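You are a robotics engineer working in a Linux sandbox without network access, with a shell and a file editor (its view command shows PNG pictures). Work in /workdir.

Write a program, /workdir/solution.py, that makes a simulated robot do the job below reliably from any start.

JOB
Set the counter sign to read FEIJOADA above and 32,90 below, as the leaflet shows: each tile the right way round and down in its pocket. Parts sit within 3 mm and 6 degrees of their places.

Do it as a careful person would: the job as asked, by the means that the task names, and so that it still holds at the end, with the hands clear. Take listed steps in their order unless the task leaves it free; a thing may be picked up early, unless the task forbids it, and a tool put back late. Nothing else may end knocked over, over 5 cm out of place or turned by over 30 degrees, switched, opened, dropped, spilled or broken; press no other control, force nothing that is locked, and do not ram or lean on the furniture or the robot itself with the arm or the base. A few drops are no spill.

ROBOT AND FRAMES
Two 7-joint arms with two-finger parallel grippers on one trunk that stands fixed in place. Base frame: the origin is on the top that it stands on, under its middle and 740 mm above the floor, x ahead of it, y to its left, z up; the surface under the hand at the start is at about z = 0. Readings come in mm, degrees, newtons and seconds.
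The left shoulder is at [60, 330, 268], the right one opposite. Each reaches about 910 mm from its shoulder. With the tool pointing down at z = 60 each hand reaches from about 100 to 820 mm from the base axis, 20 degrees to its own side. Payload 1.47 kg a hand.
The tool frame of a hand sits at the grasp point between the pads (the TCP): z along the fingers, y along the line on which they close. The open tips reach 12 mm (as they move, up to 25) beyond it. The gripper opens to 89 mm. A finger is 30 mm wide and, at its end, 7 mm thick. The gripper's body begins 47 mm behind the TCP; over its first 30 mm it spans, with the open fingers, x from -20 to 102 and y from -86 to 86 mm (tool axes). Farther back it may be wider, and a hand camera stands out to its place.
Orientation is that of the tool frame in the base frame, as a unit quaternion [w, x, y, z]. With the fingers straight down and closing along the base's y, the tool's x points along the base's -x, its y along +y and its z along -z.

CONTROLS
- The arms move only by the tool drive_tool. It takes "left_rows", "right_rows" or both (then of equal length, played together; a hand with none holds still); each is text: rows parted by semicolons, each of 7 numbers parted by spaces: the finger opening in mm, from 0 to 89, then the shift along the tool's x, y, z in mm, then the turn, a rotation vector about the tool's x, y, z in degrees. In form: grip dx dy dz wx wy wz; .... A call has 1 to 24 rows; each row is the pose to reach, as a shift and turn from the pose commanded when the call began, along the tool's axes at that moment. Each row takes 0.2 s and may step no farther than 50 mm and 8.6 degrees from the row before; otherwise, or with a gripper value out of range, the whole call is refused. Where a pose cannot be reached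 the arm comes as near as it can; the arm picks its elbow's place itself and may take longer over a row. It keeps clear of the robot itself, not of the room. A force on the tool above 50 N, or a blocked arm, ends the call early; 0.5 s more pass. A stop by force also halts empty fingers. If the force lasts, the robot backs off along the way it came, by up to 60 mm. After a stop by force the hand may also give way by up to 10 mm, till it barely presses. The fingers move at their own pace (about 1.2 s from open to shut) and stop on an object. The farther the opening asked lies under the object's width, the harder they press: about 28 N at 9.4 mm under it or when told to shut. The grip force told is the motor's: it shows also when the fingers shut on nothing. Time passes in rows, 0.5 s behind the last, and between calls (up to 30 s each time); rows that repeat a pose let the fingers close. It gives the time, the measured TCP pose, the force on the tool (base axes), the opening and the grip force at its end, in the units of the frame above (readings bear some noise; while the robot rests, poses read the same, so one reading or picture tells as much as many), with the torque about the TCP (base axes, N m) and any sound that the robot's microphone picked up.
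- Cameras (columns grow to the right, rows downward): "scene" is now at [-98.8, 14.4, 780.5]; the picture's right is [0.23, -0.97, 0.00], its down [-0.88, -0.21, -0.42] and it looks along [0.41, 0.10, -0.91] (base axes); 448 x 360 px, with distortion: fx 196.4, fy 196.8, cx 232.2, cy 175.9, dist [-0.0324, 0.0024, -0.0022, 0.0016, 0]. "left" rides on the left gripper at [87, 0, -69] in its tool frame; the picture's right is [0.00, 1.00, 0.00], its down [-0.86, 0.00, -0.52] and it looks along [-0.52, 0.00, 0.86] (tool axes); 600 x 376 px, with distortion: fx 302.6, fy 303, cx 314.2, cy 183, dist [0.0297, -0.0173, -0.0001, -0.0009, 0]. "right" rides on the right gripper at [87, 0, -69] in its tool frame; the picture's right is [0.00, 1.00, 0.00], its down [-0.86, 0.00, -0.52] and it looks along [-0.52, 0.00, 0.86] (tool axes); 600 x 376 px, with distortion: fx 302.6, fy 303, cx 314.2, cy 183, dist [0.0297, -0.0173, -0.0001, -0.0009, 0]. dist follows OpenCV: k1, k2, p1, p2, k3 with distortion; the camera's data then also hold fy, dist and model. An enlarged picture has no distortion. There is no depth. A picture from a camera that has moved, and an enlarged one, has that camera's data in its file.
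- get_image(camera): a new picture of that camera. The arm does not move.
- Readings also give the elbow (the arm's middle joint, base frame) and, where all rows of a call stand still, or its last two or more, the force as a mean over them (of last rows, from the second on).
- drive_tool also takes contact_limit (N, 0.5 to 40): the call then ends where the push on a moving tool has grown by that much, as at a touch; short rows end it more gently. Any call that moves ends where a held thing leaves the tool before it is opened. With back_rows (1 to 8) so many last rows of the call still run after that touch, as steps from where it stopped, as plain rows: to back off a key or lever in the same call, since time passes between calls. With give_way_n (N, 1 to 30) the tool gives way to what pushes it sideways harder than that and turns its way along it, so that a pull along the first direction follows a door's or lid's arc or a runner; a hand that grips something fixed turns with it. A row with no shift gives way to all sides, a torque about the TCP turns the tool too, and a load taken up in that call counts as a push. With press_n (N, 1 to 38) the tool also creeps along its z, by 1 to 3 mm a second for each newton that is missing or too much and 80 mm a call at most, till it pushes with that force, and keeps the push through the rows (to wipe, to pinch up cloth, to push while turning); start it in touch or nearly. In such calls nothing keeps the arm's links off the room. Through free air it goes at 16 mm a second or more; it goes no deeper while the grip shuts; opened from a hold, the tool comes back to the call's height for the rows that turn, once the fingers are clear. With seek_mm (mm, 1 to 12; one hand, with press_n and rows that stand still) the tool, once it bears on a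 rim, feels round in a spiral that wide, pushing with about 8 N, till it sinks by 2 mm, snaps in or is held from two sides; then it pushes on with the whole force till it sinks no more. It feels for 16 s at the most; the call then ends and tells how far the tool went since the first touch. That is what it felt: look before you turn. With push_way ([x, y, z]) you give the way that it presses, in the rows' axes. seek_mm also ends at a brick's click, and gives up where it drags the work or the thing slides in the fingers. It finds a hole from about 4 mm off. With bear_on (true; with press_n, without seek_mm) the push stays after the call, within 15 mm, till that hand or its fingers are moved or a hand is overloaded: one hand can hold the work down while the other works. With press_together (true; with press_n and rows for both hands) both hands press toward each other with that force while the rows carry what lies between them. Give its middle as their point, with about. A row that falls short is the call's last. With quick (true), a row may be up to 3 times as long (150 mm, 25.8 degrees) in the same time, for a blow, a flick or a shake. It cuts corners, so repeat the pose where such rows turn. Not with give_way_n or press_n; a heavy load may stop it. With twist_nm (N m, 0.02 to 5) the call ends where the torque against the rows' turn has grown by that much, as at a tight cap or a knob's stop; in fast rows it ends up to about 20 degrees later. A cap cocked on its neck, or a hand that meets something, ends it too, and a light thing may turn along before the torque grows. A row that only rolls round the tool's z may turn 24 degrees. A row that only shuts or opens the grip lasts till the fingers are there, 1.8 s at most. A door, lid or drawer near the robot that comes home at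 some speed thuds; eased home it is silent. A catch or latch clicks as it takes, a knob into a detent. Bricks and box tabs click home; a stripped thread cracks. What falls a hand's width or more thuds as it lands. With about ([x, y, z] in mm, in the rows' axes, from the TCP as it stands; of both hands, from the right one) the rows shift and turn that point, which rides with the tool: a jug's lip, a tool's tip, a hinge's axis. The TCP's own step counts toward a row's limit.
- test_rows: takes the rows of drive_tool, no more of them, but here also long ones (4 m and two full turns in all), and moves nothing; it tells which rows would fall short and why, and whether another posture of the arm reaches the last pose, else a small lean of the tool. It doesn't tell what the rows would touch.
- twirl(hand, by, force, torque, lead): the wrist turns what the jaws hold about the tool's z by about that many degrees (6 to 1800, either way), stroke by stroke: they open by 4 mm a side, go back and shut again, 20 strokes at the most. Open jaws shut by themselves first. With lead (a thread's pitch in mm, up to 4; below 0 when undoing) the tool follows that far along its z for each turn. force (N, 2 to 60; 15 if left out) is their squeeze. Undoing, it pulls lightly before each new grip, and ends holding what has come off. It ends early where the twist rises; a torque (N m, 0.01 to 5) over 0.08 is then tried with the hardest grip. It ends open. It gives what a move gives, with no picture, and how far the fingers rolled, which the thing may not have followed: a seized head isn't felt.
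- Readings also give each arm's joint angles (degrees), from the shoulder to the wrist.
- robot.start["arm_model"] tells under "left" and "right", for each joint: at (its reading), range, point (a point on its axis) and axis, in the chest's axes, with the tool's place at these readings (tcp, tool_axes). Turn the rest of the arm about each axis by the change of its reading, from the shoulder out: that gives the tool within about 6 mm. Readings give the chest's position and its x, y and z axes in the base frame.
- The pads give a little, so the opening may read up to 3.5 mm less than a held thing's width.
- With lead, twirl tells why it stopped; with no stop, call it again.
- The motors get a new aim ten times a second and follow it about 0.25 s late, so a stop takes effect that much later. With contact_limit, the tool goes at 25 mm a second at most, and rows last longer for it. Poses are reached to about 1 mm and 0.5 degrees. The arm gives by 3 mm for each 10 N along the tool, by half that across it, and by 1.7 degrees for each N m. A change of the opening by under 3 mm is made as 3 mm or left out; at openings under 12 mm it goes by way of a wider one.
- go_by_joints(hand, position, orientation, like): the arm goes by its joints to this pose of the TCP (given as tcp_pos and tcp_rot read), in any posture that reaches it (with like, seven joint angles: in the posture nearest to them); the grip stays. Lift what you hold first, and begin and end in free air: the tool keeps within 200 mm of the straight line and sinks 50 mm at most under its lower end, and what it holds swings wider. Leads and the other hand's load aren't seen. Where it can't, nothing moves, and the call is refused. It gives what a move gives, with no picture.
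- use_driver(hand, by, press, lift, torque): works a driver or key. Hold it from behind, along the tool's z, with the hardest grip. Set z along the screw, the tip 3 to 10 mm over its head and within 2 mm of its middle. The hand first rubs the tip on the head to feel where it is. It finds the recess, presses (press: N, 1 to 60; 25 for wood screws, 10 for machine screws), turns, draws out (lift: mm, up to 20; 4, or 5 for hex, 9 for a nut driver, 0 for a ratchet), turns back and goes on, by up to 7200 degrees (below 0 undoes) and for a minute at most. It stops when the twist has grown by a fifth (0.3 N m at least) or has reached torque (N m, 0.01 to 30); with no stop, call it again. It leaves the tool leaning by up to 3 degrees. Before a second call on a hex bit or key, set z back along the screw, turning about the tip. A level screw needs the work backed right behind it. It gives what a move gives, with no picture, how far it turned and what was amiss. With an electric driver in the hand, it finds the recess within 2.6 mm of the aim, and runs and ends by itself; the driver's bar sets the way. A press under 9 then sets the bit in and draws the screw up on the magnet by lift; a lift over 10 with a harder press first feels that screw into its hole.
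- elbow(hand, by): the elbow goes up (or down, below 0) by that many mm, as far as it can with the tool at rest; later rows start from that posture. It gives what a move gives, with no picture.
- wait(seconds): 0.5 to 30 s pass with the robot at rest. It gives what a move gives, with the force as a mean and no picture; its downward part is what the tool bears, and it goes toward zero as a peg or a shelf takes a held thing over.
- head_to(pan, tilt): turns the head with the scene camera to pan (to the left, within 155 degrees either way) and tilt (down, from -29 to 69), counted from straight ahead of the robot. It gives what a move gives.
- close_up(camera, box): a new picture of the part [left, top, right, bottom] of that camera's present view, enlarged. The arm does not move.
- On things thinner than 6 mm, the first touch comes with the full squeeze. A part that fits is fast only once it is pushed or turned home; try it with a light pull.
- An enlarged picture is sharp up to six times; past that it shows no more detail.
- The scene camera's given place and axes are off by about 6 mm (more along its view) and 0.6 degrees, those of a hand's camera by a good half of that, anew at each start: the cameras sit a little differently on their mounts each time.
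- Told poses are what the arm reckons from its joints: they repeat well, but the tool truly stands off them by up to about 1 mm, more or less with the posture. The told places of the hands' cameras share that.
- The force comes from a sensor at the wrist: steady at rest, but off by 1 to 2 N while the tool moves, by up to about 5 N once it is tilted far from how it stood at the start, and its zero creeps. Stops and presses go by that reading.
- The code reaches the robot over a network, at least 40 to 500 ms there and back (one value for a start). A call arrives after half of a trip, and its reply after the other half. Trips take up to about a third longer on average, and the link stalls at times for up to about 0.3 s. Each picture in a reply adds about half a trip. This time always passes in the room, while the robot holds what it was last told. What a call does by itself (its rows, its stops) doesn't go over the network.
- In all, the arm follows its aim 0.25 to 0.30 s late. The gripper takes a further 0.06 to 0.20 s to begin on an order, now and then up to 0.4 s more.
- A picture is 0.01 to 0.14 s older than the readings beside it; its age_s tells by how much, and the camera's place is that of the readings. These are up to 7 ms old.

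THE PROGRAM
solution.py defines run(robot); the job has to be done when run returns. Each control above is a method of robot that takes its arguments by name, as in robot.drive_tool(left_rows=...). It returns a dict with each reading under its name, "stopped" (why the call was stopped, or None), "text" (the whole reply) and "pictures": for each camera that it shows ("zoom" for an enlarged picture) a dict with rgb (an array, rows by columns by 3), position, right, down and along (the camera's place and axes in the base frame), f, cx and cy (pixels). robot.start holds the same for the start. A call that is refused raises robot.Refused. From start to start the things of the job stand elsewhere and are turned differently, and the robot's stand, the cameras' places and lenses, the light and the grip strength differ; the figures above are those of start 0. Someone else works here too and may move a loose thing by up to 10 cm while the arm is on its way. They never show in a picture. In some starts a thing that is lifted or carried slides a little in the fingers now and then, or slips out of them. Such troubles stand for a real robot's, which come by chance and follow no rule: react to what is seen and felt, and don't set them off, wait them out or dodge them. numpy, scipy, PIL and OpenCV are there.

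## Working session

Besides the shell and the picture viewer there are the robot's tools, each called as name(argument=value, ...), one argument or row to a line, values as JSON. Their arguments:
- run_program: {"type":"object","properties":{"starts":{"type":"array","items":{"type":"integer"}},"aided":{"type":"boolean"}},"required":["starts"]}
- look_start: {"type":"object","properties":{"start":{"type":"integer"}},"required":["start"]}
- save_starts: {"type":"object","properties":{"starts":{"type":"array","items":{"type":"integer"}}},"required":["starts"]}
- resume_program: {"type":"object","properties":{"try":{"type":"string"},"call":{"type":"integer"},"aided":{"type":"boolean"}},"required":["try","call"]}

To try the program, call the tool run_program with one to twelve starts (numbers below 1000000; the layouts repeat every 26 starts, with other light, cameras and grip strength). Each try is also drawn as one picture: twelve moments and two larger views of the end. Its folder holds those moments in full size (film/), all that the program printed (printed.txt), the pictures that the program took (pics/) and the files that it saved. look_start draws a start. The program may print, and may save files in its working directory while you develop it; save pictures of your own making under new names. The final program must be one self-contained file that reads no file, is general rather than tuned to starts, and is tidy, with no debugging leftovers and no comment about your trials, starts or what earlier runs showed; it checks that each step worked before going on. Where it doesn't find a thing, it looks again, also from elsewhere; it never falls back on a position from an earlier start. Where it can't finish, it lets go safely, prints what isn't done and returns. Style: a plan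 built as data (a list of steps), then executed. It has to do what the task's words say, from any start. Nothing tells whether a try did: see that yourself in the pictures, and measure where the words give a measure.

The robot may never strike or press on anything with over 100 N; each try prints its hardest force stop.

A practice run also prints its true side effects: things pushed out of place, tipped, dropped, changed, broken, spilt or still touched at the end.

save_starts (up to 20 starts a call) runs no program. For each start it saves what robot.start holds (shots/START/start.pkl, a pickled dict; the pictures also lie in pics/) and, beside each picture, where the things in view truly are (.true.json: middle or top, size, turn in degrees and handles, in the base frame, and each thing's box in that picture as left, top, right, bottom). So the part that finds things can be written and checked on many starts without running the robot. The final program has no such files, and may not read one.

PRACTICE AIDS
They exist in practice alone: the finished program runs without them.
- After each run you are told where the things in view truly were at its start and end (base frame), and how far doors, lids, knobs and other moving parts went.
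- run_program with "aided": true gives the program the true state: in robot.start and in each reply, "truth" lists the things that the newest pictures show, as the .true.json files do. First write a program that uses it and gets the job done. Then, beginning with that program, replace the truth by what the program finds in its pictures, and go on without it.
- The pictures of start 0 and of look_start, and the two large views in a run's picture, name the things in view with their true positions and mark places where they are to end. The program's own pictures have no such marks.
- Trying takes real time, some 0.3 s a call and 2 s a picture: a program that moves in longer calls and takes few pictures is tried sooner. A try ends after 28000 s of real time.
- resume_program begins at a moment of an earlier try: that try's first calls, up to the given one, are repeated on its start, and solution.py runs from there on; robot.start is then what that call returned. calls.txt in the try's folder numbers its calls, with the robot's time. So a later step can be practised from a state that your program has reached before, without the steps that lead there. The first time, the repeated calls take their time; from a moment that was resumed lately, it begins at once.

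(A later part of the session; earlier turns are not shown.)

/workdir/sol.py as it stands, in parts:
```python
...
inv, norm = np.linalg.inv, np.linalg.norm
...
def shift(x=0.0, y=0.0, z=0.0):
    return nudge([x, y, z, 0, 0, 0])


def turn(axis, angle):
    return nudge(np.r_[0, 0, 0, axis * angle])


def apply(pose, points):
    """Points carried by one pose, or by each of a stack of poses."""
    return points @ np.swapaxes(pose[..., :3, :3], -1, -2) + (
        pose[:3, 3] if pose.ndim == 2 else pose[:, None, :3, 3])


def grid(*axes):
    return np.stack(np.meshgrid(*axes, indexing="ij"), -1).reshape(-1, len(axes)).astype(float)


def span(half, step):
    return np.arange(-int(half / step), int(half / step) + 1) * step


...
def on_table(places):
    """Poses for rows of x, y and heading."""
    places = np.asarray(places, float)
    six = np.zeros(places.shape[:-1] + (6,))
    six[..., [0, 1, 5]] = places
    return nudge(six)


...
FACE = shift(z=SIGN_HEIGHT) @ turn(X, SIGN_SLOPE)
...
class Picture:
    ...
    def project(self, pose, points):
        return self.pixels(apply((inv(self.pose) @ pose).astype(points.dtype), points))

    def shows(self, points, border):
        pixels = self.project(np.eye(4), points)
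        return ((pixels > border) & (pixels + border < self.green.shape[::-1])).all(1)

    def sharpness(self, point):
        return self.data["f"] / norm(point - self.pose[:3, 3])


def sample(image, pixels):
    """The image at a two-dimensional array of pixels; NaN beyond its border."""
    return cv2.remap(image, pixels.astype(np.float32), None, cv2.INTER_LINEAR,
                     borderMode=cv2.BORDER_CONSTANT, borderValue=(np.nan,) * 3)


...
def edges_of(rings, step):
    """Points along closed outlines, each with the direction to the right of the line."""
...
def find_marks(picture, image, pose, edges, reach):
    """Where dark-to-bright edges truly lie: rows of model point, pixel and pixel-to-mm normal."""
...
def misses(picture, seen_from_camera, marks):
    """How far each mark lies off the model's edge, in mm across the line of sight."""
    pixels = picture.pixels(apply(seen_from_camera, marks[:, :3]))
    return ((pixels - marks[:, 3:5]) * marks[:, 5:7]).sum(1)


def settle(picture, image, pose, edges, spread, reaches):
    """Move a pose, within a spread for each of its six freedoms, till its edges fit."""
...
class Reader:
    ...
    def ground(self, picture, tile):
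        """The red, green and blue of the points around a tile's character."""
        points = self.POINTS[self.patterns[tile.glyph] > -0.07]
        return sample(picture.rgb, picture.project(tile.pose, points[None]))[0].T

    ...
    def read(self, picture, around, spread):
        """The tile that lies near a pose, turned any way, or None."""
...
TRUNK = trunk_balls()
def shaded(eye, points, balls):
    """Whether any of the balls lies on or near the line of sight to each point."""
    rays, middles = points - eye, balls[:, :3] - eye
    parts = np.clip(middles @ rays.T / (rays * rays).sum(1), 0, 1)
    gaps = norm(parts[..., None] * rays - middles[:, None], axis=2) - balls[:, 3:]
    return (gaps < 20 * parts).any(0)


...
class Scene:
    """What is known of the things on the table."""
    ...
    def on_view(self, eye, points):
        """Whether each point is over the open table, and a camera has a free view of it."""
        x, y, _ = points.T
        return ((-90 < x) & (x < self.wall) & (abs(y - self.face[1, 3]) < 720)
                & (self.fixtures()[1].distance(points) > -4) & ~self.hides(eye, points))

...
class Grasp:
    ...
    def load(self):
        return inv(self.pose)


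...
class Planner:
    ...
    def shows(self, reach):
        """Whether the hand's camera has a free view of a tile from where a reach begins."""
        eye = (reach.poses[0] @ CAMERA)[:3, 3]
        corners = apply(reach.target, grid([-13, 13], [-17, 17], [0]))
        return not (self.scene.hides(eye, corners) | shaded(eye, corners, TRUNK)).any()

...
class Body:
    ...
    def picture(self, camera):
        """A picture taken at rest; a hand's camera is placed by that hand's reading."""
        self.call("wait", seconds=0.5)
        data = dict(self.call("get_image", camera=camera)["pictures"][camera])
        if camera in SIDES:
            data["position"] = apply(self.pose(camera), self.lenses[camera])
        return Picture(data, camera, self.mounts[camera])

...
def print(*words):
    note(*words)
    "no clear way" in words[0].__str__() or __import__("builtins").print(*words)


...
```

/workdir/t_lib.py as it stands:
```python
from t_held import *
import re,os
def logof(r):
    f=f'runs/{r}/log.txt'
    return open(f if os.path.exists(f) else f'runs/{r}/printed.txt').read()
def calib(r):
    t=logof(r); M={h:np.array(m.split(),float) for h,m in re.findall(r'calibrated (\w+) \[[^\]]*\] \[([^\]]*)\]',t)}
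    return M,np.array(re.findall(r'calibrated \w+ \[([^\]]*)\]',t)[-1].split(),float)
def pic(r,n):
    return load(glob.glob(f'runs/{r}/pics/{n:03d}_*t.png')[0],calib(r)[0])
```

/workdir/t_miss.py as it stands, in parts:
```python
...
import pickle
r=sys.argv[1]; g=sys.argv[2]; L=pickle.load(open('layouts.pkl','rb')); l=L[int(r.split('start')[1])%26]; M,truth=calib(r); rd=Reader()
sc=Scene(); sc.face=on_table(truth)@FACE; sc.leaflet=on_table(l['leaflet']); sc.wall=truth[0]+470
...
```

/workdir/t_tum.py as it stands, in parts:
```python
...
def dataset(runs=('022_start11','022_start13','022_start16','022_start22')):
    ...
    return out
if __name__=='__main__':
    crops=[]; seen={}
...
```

View /workdir/view/a.png

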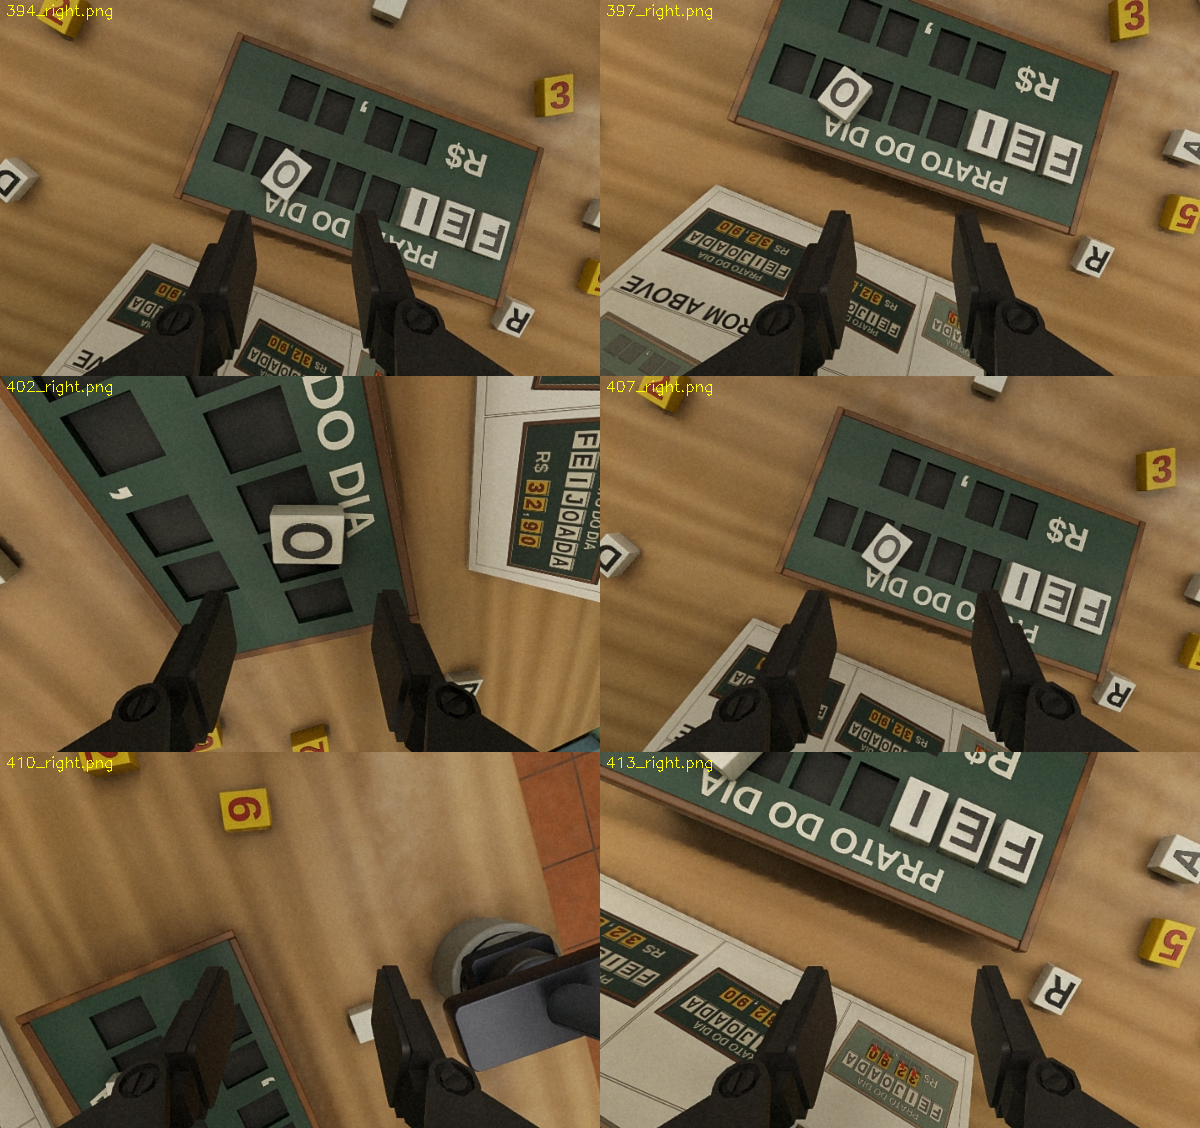

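```bash
cd /workdir; cp -r src src_v3; cat > t_blank.py <<'E'
from t_tum import *
import time
def matches(picture, image, plane, half, template, angles):
    steps = span(half, 1.8)
    points = grid(steps, steps, [0]).astype(np.float32).reshape(len(steps), -1, 3)
    view, found = np.nan_to_num(sample(image, picture.project(plane, points))), []
    for angle in angles:
        spin = cv2.getRotationMatrix2D((len(steps) // 2,) * 2, float(angle), 1)
        scores = cv2.matchTemplate(cv2.warpAffine(view, spin, view.shape, flags=cv2.WARP_INVERSE_MAP|cv2.INTER_LINEAR), template, cv2.TM_CCOEFF_NORMED)
        for peak in np.argwhere((scores > 0.65) & (scores == cv2.dilate(scores, np.ones((9, 9))))):
            found.append((scores[tuple(peak)], angle, steps[peak + np.array(template.shape) // 2]))
    best = []
    for score, angle, point in sorted(found, key=lambda row: -row[0]):
        pose = plane @ turn(Z, angle) @ shift(*point)
        if len(best) < 8 and all(norm(pose - other, axis=0)[3] > 12 for other,_ in best):
            best.append((pose,score))
    return best
def blanks(picture,glyph,ground,half):
    image=picture.yellow if glyph.isdigit() else picture.rgb[...,2].copy()
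    out=[]
    for size in ((32,42,18),(18,42,32),(18,32,42)):
        w,l,h=size
        us,vs=span(w/2+5.5,1.8),span(l/2+5.5,1.8)
        template=np.float32(np.clip(np.minimum(w/2-abs(us)[:,None],l/2-abs(vs))/1.5,-1,1))
        edges=edges_of([np.array([[-1,-1],[-1,1],[1,1],[1,-1]])*(w/2,l/2)],2.5)
        for pose,corr in matches(picture,image,ground@shift(z=h),half,template,range(0,180,12)):
            if picture.sharpness(pose[:3,3])<.6 or not picture.shows(apply(pose,edges[0]),3).all(): continue
            pose=settle(picture,image,pose,edges,(4,4,0,0,0,8),(3,1.5))
            marks=find_marks(picture,image,pose,edges,2.0)
            met=(abs(misses(picture,inv(picture.pose)@pose,marks))<.5+.5/picture.sharpness(pose[:3,3])).sum()/len(edges[0])
            rgb=sample(picture.rgb,picture.project(pose,grid(span(w/2-3,1.8),span(l/2-3,1.8),[0])[None]))[0]
            lo,hi=np.percentile(rgb[:,1],(4,90)); r,g,b=np.median(rgb,0)
            out.append((size,pose,corr,met,lo/hi,b/g,r/g,g))
    return out
if __name__=='__main__':
  import pickle; R=[]
  for r,f,g,T in dataset():
    M,sign=calib(r); p=load(f,M); sc=Scene(); sc.face=on_table(sign)@FACE; l=pickle.load(open('layouts.pkl','rb'))[int(r[-2:])]; sc.leaflet=on_table(l['leaflet']); sc.wall=sign[0]+460
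    eye=p.pose[:3,3]; t0=time.time(); B=blanks(p,g,shift(*eye[:2]),380)
    tum=[(np.array(c),tilt) for c,yaw,tilt,s in T if tilt>60]
    B=[b for b in B if sc.on_view(eye,b[1][None,:3,3])[0] and not shaded(eye,b[1][None,:3,3],TRUNK*[1,1,1,.5])[0]]
    R.append((f,g,[(c,tilt,p.project(np.eye(4),c[None])[0],p.sharpness(c)) for c,tilt in tum],B,time.time()-t0))
  pickle.dump(R,open('/tmp/R.pkl','wb'))
E
python3 t_blank.py; cat > t_blank2.py <<'E'
import pickle,numpy as np
R=pickle.load(open('/tmp/R.pkl','rb')); print(len(R),np.mean([r[4] for r in R]))
F=[]
for f,g,T,B,_ in R:
    hit=[]
    for c,tilt,px,sh in T:
        if (px>25).all() and px[0]<575 and px[1]<351 and sh>.6:
            near=[b for b in B if np.linalg.norm(b[1][:2,3]-c[:2])<30]; hit+=[id(b) for b in near]
            print(f[14:16],f[22:-4],g,tilt,'%.1f'%sh,' | '.join('%d: %.1f c%.2f m%.2f u%.2f b%.2f r%.2f'%(b[0][2],np.linalg.norm(b[1][:2,3]-c[:2]),*b[2:7]) for b in sorted(near,key=lambda b:-b[2]-b[3])[:2]))
    F+=[(b[2]+b[3],f,g,b) for b in B if id(b) not in hit and b[4]>.7]
print()
for s,f,g,b in sorted(F,key=lambda x:-x[0])[:40]: print(f[14:16],f[22:-4],g,b[0][2],b[1][:2,3].round(),'c%.2f m%.2f u%.2f b%.2f r%.2f g%.0f'%b[2:8])
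E
python3 t_blank2.py
```

```text
215 0.2137324288833973
11 193_right E 180 0.8 
11 205_right E 180 1.0 18: 0.2 c0.95 m1.00 u0.97 b0.93 r1.01
11 299_left J 90 0.7 32: 1.2 c0.95 m1.00 u0.98 b0.93 r1.06 | 42: 2.0 c0.85 m0.82 u0.99 b0.92 r1.06
11 305_left J 90 1.0 
11 313_left J 90 0.8 32: 0.9 c0.88 m0.91 u0.99 b0.93 r1.06
11 322_left J 90 0.9 
11 490_left D 90 1.0 
11 495_left D 90 1.1 32: 0.7 c0.93 m0.91 u0.98 b0.91 r1.06 | 42: 3.0 c0.83 m0.74 u0.98 b0.91 r1.06
11 506_left D 90 0.8 32: 0.6 c0.93 m0.98 u0.97 b0.90 r1.07 | 42: 8.3 c0.82 m0.71 u0.97 b0.90 r1.07
11 514_left D 90 0.7 
11 642_right 3 180 0.8 
11 647_right 3 180 0.7 
11 652_right 3 180 0.9 
11 655_right 3 180 0.8 
11 658_right 3 180 0.7 
11 716_right 2 90 0.8 32: 0.6 c0.96 m1.00 u0.98 b0.33 r1.12 | 42: 5.0 c0.83 m0.82 u0.98 b0.33 r1.12
11 721_right 2 90 0.8 32: 2.0 c0.95 m0.91 u0.98 b0.37 r1.12 | 42: 4.7 c0.84 m0.66 u0.98 b0.36 r1.12
11 726_right 2 90 0.9 32: 1.2 c0.84 m0.57 u0.84 b0.18 r1.17 | 42: 5.9 c0.86 m0.53 u0.96 b0.18 r1.17
11 782_left 9 180 0.7 
11 797_left 9 180 0.9 
11 808_left 9 180 0.8 
11 841_left 0 90 0.8 32: 0.8 c0.94 m1.00 u0.99 b0.36 r1.16
11 851_left 0 90 1.0 32: 1.2 c0.87 m0.67 u0.99 b0.17 r1.19 | 42: 5.2 c0.78 m0.55 u0.98 b0.17 r1.19
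11 871_left 0 90 0.7 32: 1.2 c0.82 m0.63 u0.99 b0.22 r1.18
13 448_right A 180 0.8 
13 457_right A 180 0.8 
13 1071_left 0 180 0.8 
13 1074_left 0 180 0.9 
13 1077_left 0 180 0.6 
13 1084_left 0 180 0.6 
13 1092_left 0 180 0.6 
16 351_right J 180 0.8 
16 357_right J 180 0.9 
16 360_right J 180 1.0 
16 630_right A 180 1.0 
16 637_right A 180 0.9 
16 926_left 0 180 0.7 
16 930_left 0 180 0.7 18: 1.6 c0.99 m1.00 u0.97 b0.30 r1.13
16 947_left 0 180 1.0 18: 1.8 c0.98 m1.00 u0.97 b0.33 r1.12
22 090_left F 90 0.8 
22 096_left F 90 0.9 42: 2.8 c0.82 m0.74 u0.95 b0.94 r0.98
22 134_left F 90 0.7 32: 2.3 c0.92 m1.00 u0.95 b0.95 r0.98 | 42: 12.4 c0.82 m0.58 u0.97 b0.94 r0.98
22 241_left I 180 1.0 
22 245_left I 180 0.9 
22 250_left I 180 0.8 
22 256_left I 180 0.8 
22 277_left I 180 0.7 
22 296_left J 180 0.8 
22 307_left J 180 1.0 
22 318_left J 180 0.8 
22 322_left J 180 0.7 
22 348_left O 90 0.8 
22 353_left O 90 0.8 32: 0.3 c0.93 m0.98 u0.98 b0.95 r0.98 | 42: 6.9 c0.82 m0.50 u0.98 b0.95 r0.98
22 366_left O 90 0.7 42: 10.0 c0.84 m0.79 u0.95 b0.93 r0.98
22 379_left O 90 0.7 32: 1.9 c0.94 m0.87 u0.98 b0.94 r0.98 | 42: 5.3 c0.83 m0.34 u0.98 b0.95 r0.98
22 449_left D 180 0.8 
22 453_left D 180 0.9 
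22 458_left D 180 0.6 
22 480_right D 180 0.8 
22 485_right D 180 0.6 

11 428_left A 18 [147. 197.] c0.98 m1.00 u0.97 b0.92 r1.07 g221
11 350_left O 18 [147. 197.] c0.97 m1.00 u0.96 b0.92 r1.07 g229
22 379_left O 18 [189. 401.] c0.96 m1.00 u0.96 b0.94 r0.98 g194
11 782_left 9 32 [177. 157.] c0.96 m1.00 u0.98 b0.34 r1.18 g203
22 362_left O 18 [188. 402.] c0.95 m1.00 u0.93 b0.94 r0.98 g186
22 502_right A 32 [435. 255.] c0.95 m1.00 u0.95 b0.92 r1.03 g177
11 764_left 9 32 [177. 151.] c0.94 m1.00 u0.98 b0.34 r1.18 g204
11 563_right A 32 [ 380. -170.] c0.94 m1.00 u0.98 b0.95 r1.00 g242
22 502_right A 32 [174. 120.] c0.94 m1.00 u0.98 b0.93 r1.02 g198
11 571_right A 32 [ 379. -169.] c0.94 m1.00 u0.98 b0.95 r1.00 g219
11 566_right A 32 [ 380. -170.] c0.94 m1.00 u0.99 b0.96 r1.00 g217
11 721_right 2 18 [156. 287.] c0.94 m1.00 u0.95 b0.36 r1.10 g186
22 241_left I 32 [435. 256.] c0.93 m1.00 u0.96 b0.94 r0.98 g196
22 353_left O 32 [434. 256.] c0.93 m1.00 u0.94 b0.95 r0.98 g203
22 190_right E 32 [434. 254.] c0.95 m0.98 u0.93 b0.92 r1.02 g177
11 546_right A 32 [ 379. -170.] c0.93 m1.00 u0.98 b0.96 r1.00 g237
22 458_left D 32 [175. 119.] c0.92 m1.00 u0.98 b0.95 r0.98 g217
11 797_left 9 32 [179. 156.] c0.94 m0.98 u0.98 b0.17 r1.24 g177
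11 854_left 0 32 [178. 157.] c0.96 m0.96 u0.91 b0.17 r1.24 g188
22 458_left D 32 [435. 256.] c0.93 m0.98 u0.92 b0.94 r0.98 g201
22 369_left O 32 [435. 255.] c0.91 m1.00 u0.93 b0.95 r0.98 g193
11 566_right A 32 [375. 425.] c0.92 m0.98 u0.98 b0.96 r1.00 g220
22 296_left J 32 [435. 255.] c0.94 m0.96 u0.94 b0.95 r0.98 g182
22 245_left I 32 [435. 255.] c0.92 m0.96 u0.92 b0.94 r0.98 g186
11 368_left O 32 [378. 427.] c0.93 m0.93 u0.99 b0.92 r1.06 g226
22 410_left A 32 [175. 119.] c0.92 m0.93 u0.97 b0.95 r0.98 g213
22 379_left O 32 [436. 256.] c0.92 m0.93 u0.93 b0.95 r0.98 g200
22 485_right D 32 [434. 256.] c0.92 m0.91 u0.94 b0.93 r1.03 g184
22 302_left J 32 [435. 255.] c0.92 m0.89 u0.93 b0.95 r0.98 g201
11 846_left 0 32 [177. 157.] c0.81 m0.89 u0.95 b0.39 r1.18 g202
11 782_left 9 42 [183. 156.] c0.86 m0.82 u0.98 b0.34 r1.18 g203
11 764_left 9 42 [182. 151.] c0.84 m0.82 u0.98 b0.34 r1.18 g204
22 458_left D 42 [431. 251.] c0.84 m0.82 u0.96 b0.94 r0.98 g202
22 348_left O 42 [431. 251.] c0.83 m0.82 u0.96 b0.94 r0.98 g187
22 485_right D 42 [429. 257.] c0.82 m0.82 u0.94 b0.93 r1.03 g183
11 571_right A 42 [ 374. -170.] c0.85 m0.79 u0.98 b0.95 r1.00 g220
11 846_left 0 42 [187. 160.] c0.79 m0.82 u0.97 b0.39 r1.18 g203
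22 379_left O 42 [431. 256.] c0.83 m0.76 u0.96 b0.95 r0.98 g201
22 302_left J 42 [430. 262.] c0.82 m0.76 u0.94 b0.95 r0.98 g200
22 261_left I 42 [425. 259.] c0.86 m0.71 u0.91 b0.94 r0.98 g182
```

```bash
cd /workdir; python3 - <<'E'
s=open('t_blank.py').read()
s=s.replace("(scores > 0.65)","(scores > 0.78)").replace("len(best) < 8 and ","")
open('t_blank.py','w').write(s)
E
python3 t_blank.py;  python3 t_blank2.py | head -64 | cut -c1-130
```

```text
215 0.21222004114195359
11 193_right E 180 0.8 18: 1.3 c0.96 m1.00 u0.98 b0.95 r1.00
11 205_right E 180 1.0 18: 0.2 c0.95 m1.00 u0.97 b0.93 r1.01
11 299_left J 90 0.7 32: 1.2 c0.95 m1.00 u0.98 b0.93 r1.06 | 42: 2.0 c0.85 m0.82 u0.99 b0.92 r1.06
11 305_left J 90 1.0 32: 1.7 c0.94 m1.00 u0.98 b0.93 r1.02 | 42: 2.0 c0.81 m0.50 u0.98 b0.93 r1.02
11 313_left J 90 0.8 32: 0.9 c0.88 m0.91 u0.99 b0.93 r1.06 | 42: 6.4 c0.79 m0.53 u0.99 b0.93 r1.06
11 322_left J 90 0.9 32: 1.3 c0.82 m0.89 u0.95 b0.91 r1.06
11 490_left D 90 1.0 
11 495_left D 90 1.1 32: 0.7 c0.93 m0.91 u0.98 b0.91 r1.06 | 42: 3.0 c0.83 m0.74 u0.98 b0.91 r1.06
11 506_left D 90 0.8 32: 0.6 c0.93 m0.98 u0.97 b0.90 r1.07 | 42: 8.3 c0.82 m0.71 u0.97 b0.90 r1.07
11 514_left D 90 0.7 
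11 642_right 3 180 0.8 18: 2.0 c0.94 m1.00 u0.96 b0.41 r1.10
11 647_right 3 180 0.7 18: 3.0 c0.92 m1.00 u0.97 b0.46 r1.09
11 652_right 3 180 0.9 18: 0.6 c0.84 m0.77 u0.97 b0.38 r1.10
11 655_right 3 180 0.8 18: 1.9 c0.94 m1.00 u0.97 b0.36 r1.11
11 658_right 3 180 0.7 18: 3.1 c0.92 m1.00 u0.95 b0.42 r1.10
11 716_right 2 90 0.8 32: 0.6 c0.96 m1.00 u0.98 b0.33 r1.12 | 42: 5.0 c0.83 m0.82 u0.98 b0.33 r1.12
11 721_right 2 90 0.8 32: 2.0 c0.95 m0.91 u0.98 b0.37 r1.12 | 42: 4.7 c0.84 m0.66 u0.98 b0.36 r1.12
11 726_right 2 90 0.9 32: 1.2 c0.84 m0.57 u0.84 b0.18 r1.17 | 42: 5.9 c0.86 m0.53 u0.96 b0.18 r1.17
11 782_left 9 180 0.7 18: 0.8 c0.95 m1.00 u0.95 b0.41 r1.18
11 797_left 9 180 0.9 18: 1.8 c0.95 m1.00 u0.96 b0.18 r1.26
11 808_left 9 180 0.8 18: 0.5 c0.86 m0.91 u0.97 b0.32 r1.19
11 841_left 0 90 0.8 32: 0.8 c0.94 m1.00 u0.99 b0.36 r1.16 | 42: 4.3 c0.82 m0.71 u0.99 b0.35 r1.16
11 851_left 0 90 1.0 32: 1.2 c0.87 m0.67 u0.99 b0.17 r1.19
11 871_left 0 90 0.7 32: 1.2 c0.82 m0.63 u0.99 b0.22 r1.18 | 18: 2.4 c0.86 m0.46 u0.67 b0.21 r1.18
13 448_right A 180 0.8 
13 457_right A 180 0.8 
13 1071_left 0 180 0.8 18: 1.9 c0.94 m1.00 u0.96 b0.42 r1.13
13 1074_left 0 180 0.9 18: 2.1 c0.95 m1.00 u0.97 b0.38 r1.14
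13 1077_left 0 180 0.6 18: 0.7 c0.95 m1.00 u0.93 b0.30 r1.16
13 1084_left 0 180 0.6 18: 1.7 c0.94 m1.00 u0.94 b0.32 r1.15
13 1092_left 0 180 0.6 18: 0.6 c0.94 m1.00 u0.92 b0.18 r1.19
16 351_right J 180 0.8 18: 1.1 c0.93 m1.00 u0.96 b0.90 r1.03
16 357_right J 180 0.9 18: 0.7 c0.93 m0.91 u0.96 b0.90 r1.02
16 360_right J 180 1.0 18: 0.6 c0.94 m1.00 u0.95 b0.89 r1.03
16 630_right A 180 1.0 18: 0.5 c0.97 m1.00 u0.96 b0.90 r1.03
16 637_right A 180 0.9 18: 1.1 c0.94 m1.00 u0.94 b0.88 r1.04
16 926_left 0 180 0.7 18: 1.7 c0.98 m1.00 u0.96 b0.35 r1.13
16 930_left 0 180 0.7 18: 1.6 c0.99 m1.00 u0.97 b0.30 r1.13
16 947_left 0 180 1.0 18: 1.8 c0.98 m1.00 u0.97 b0.33 r1.12
22 090_left F 90 0.8 
22 096_left F 90 0.9 32: 0.2 c0.92 m0.98 u0.92 b0.95 r0.98 | 42: 2.8 c0.82 m0.74 u0.95 b0.94 r0.98
22 134_left F 90 0.7 32: 2.3 c0.92 m1.00 u0.95 b0.95 r0.98 | 42: 12.4 c0.82 m0.58 u0.97 b0.94 r0.98
22 241_left I 180 1.0 18: 1.5 c0.93 m1.00 u0.98 b0.95 r0.98
22 245_left I 180 0.9 18: 1.2 c0.93 m1.00 u0.98 b0.95 r0.98
22 250_left I 180 0.8 18: 1.6 c0.90 m0.91 u0.98 b0.94 r0.98
22 256_left I 180 0.8 18: 0.6 c0.93 m1.00 u0.97 b0.94 r0.98
22 277_left I 180 0.7 18: 1.6 c0.93 m1.00 u0.98 b0.95 r0.98
22 296_left J 180 0.8 18: 1.1 c0.96 m1.00 u0.94 b0.93 r0.98
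22 307_left J 180 1.0 18: 1.1 c0.96 m1.00 u0.95 b0.92 r0.98
22 318_left J 180 0.8 18: 2.2 c0.96 m1.00 u0.92 b0.91 r0.98
22 322_left J 180 0.7 
22 348_left O 90 0.8 32: 0.7 c0.93 m1.00 u0.98 b0.95 r0.98 | 42: 7.9 c0.81 m0.45 u0.98 b0.95 r0.98
22 353_left O 90 0.8 32: 0.3 c0.93 m0.98 u0.98 b0.95 r0.98 | 42: 6.9 c0.82 m0.50 u0.98 b0.95 r0.98
22 366_left O 90 0.7 32: 1.7 c0.93 m0.98 u0.96 b0.92 r0.98 | 42: 10.0 c0.84 m0.79 u0.95 b0.93 r0.98
22 379_left O 90 0.7 32: 1.9 c0.94 m0.87 u0.98 b0.94 r0.98 | 42: 5.3 c0.83 m0.34 u0.98 b0.95 r0.98
22 449_left D 180 0.8 18: 0.8 c0.98 m1.00 u0.97 b0.93 r0.98
22 453_left D 180 0.9 18: 1.4 c0.96 m1.00 u0.97 b0.94 r0.98
22 458_left D 180 0.6 18: 0.7 c0.95 m1.00 u0.97 b0.94 r0.98
22 480_right D 180 0.8 18: 2.0 c0.96 m1.00 u0.97 b0.91 r1.02
22 485_right D 180 0.6 18: 2.8 c0.97 m1.00 u0.97 b0.93 r1.02

11 428_left A 18 [147. 197.] c0.98 m1.00 u0.97 b0.92 r1.07 g221
11 501_left D 18 [147. 197.] c0.97 m1.00 u0.97 b0.92 r1.07 g236
```

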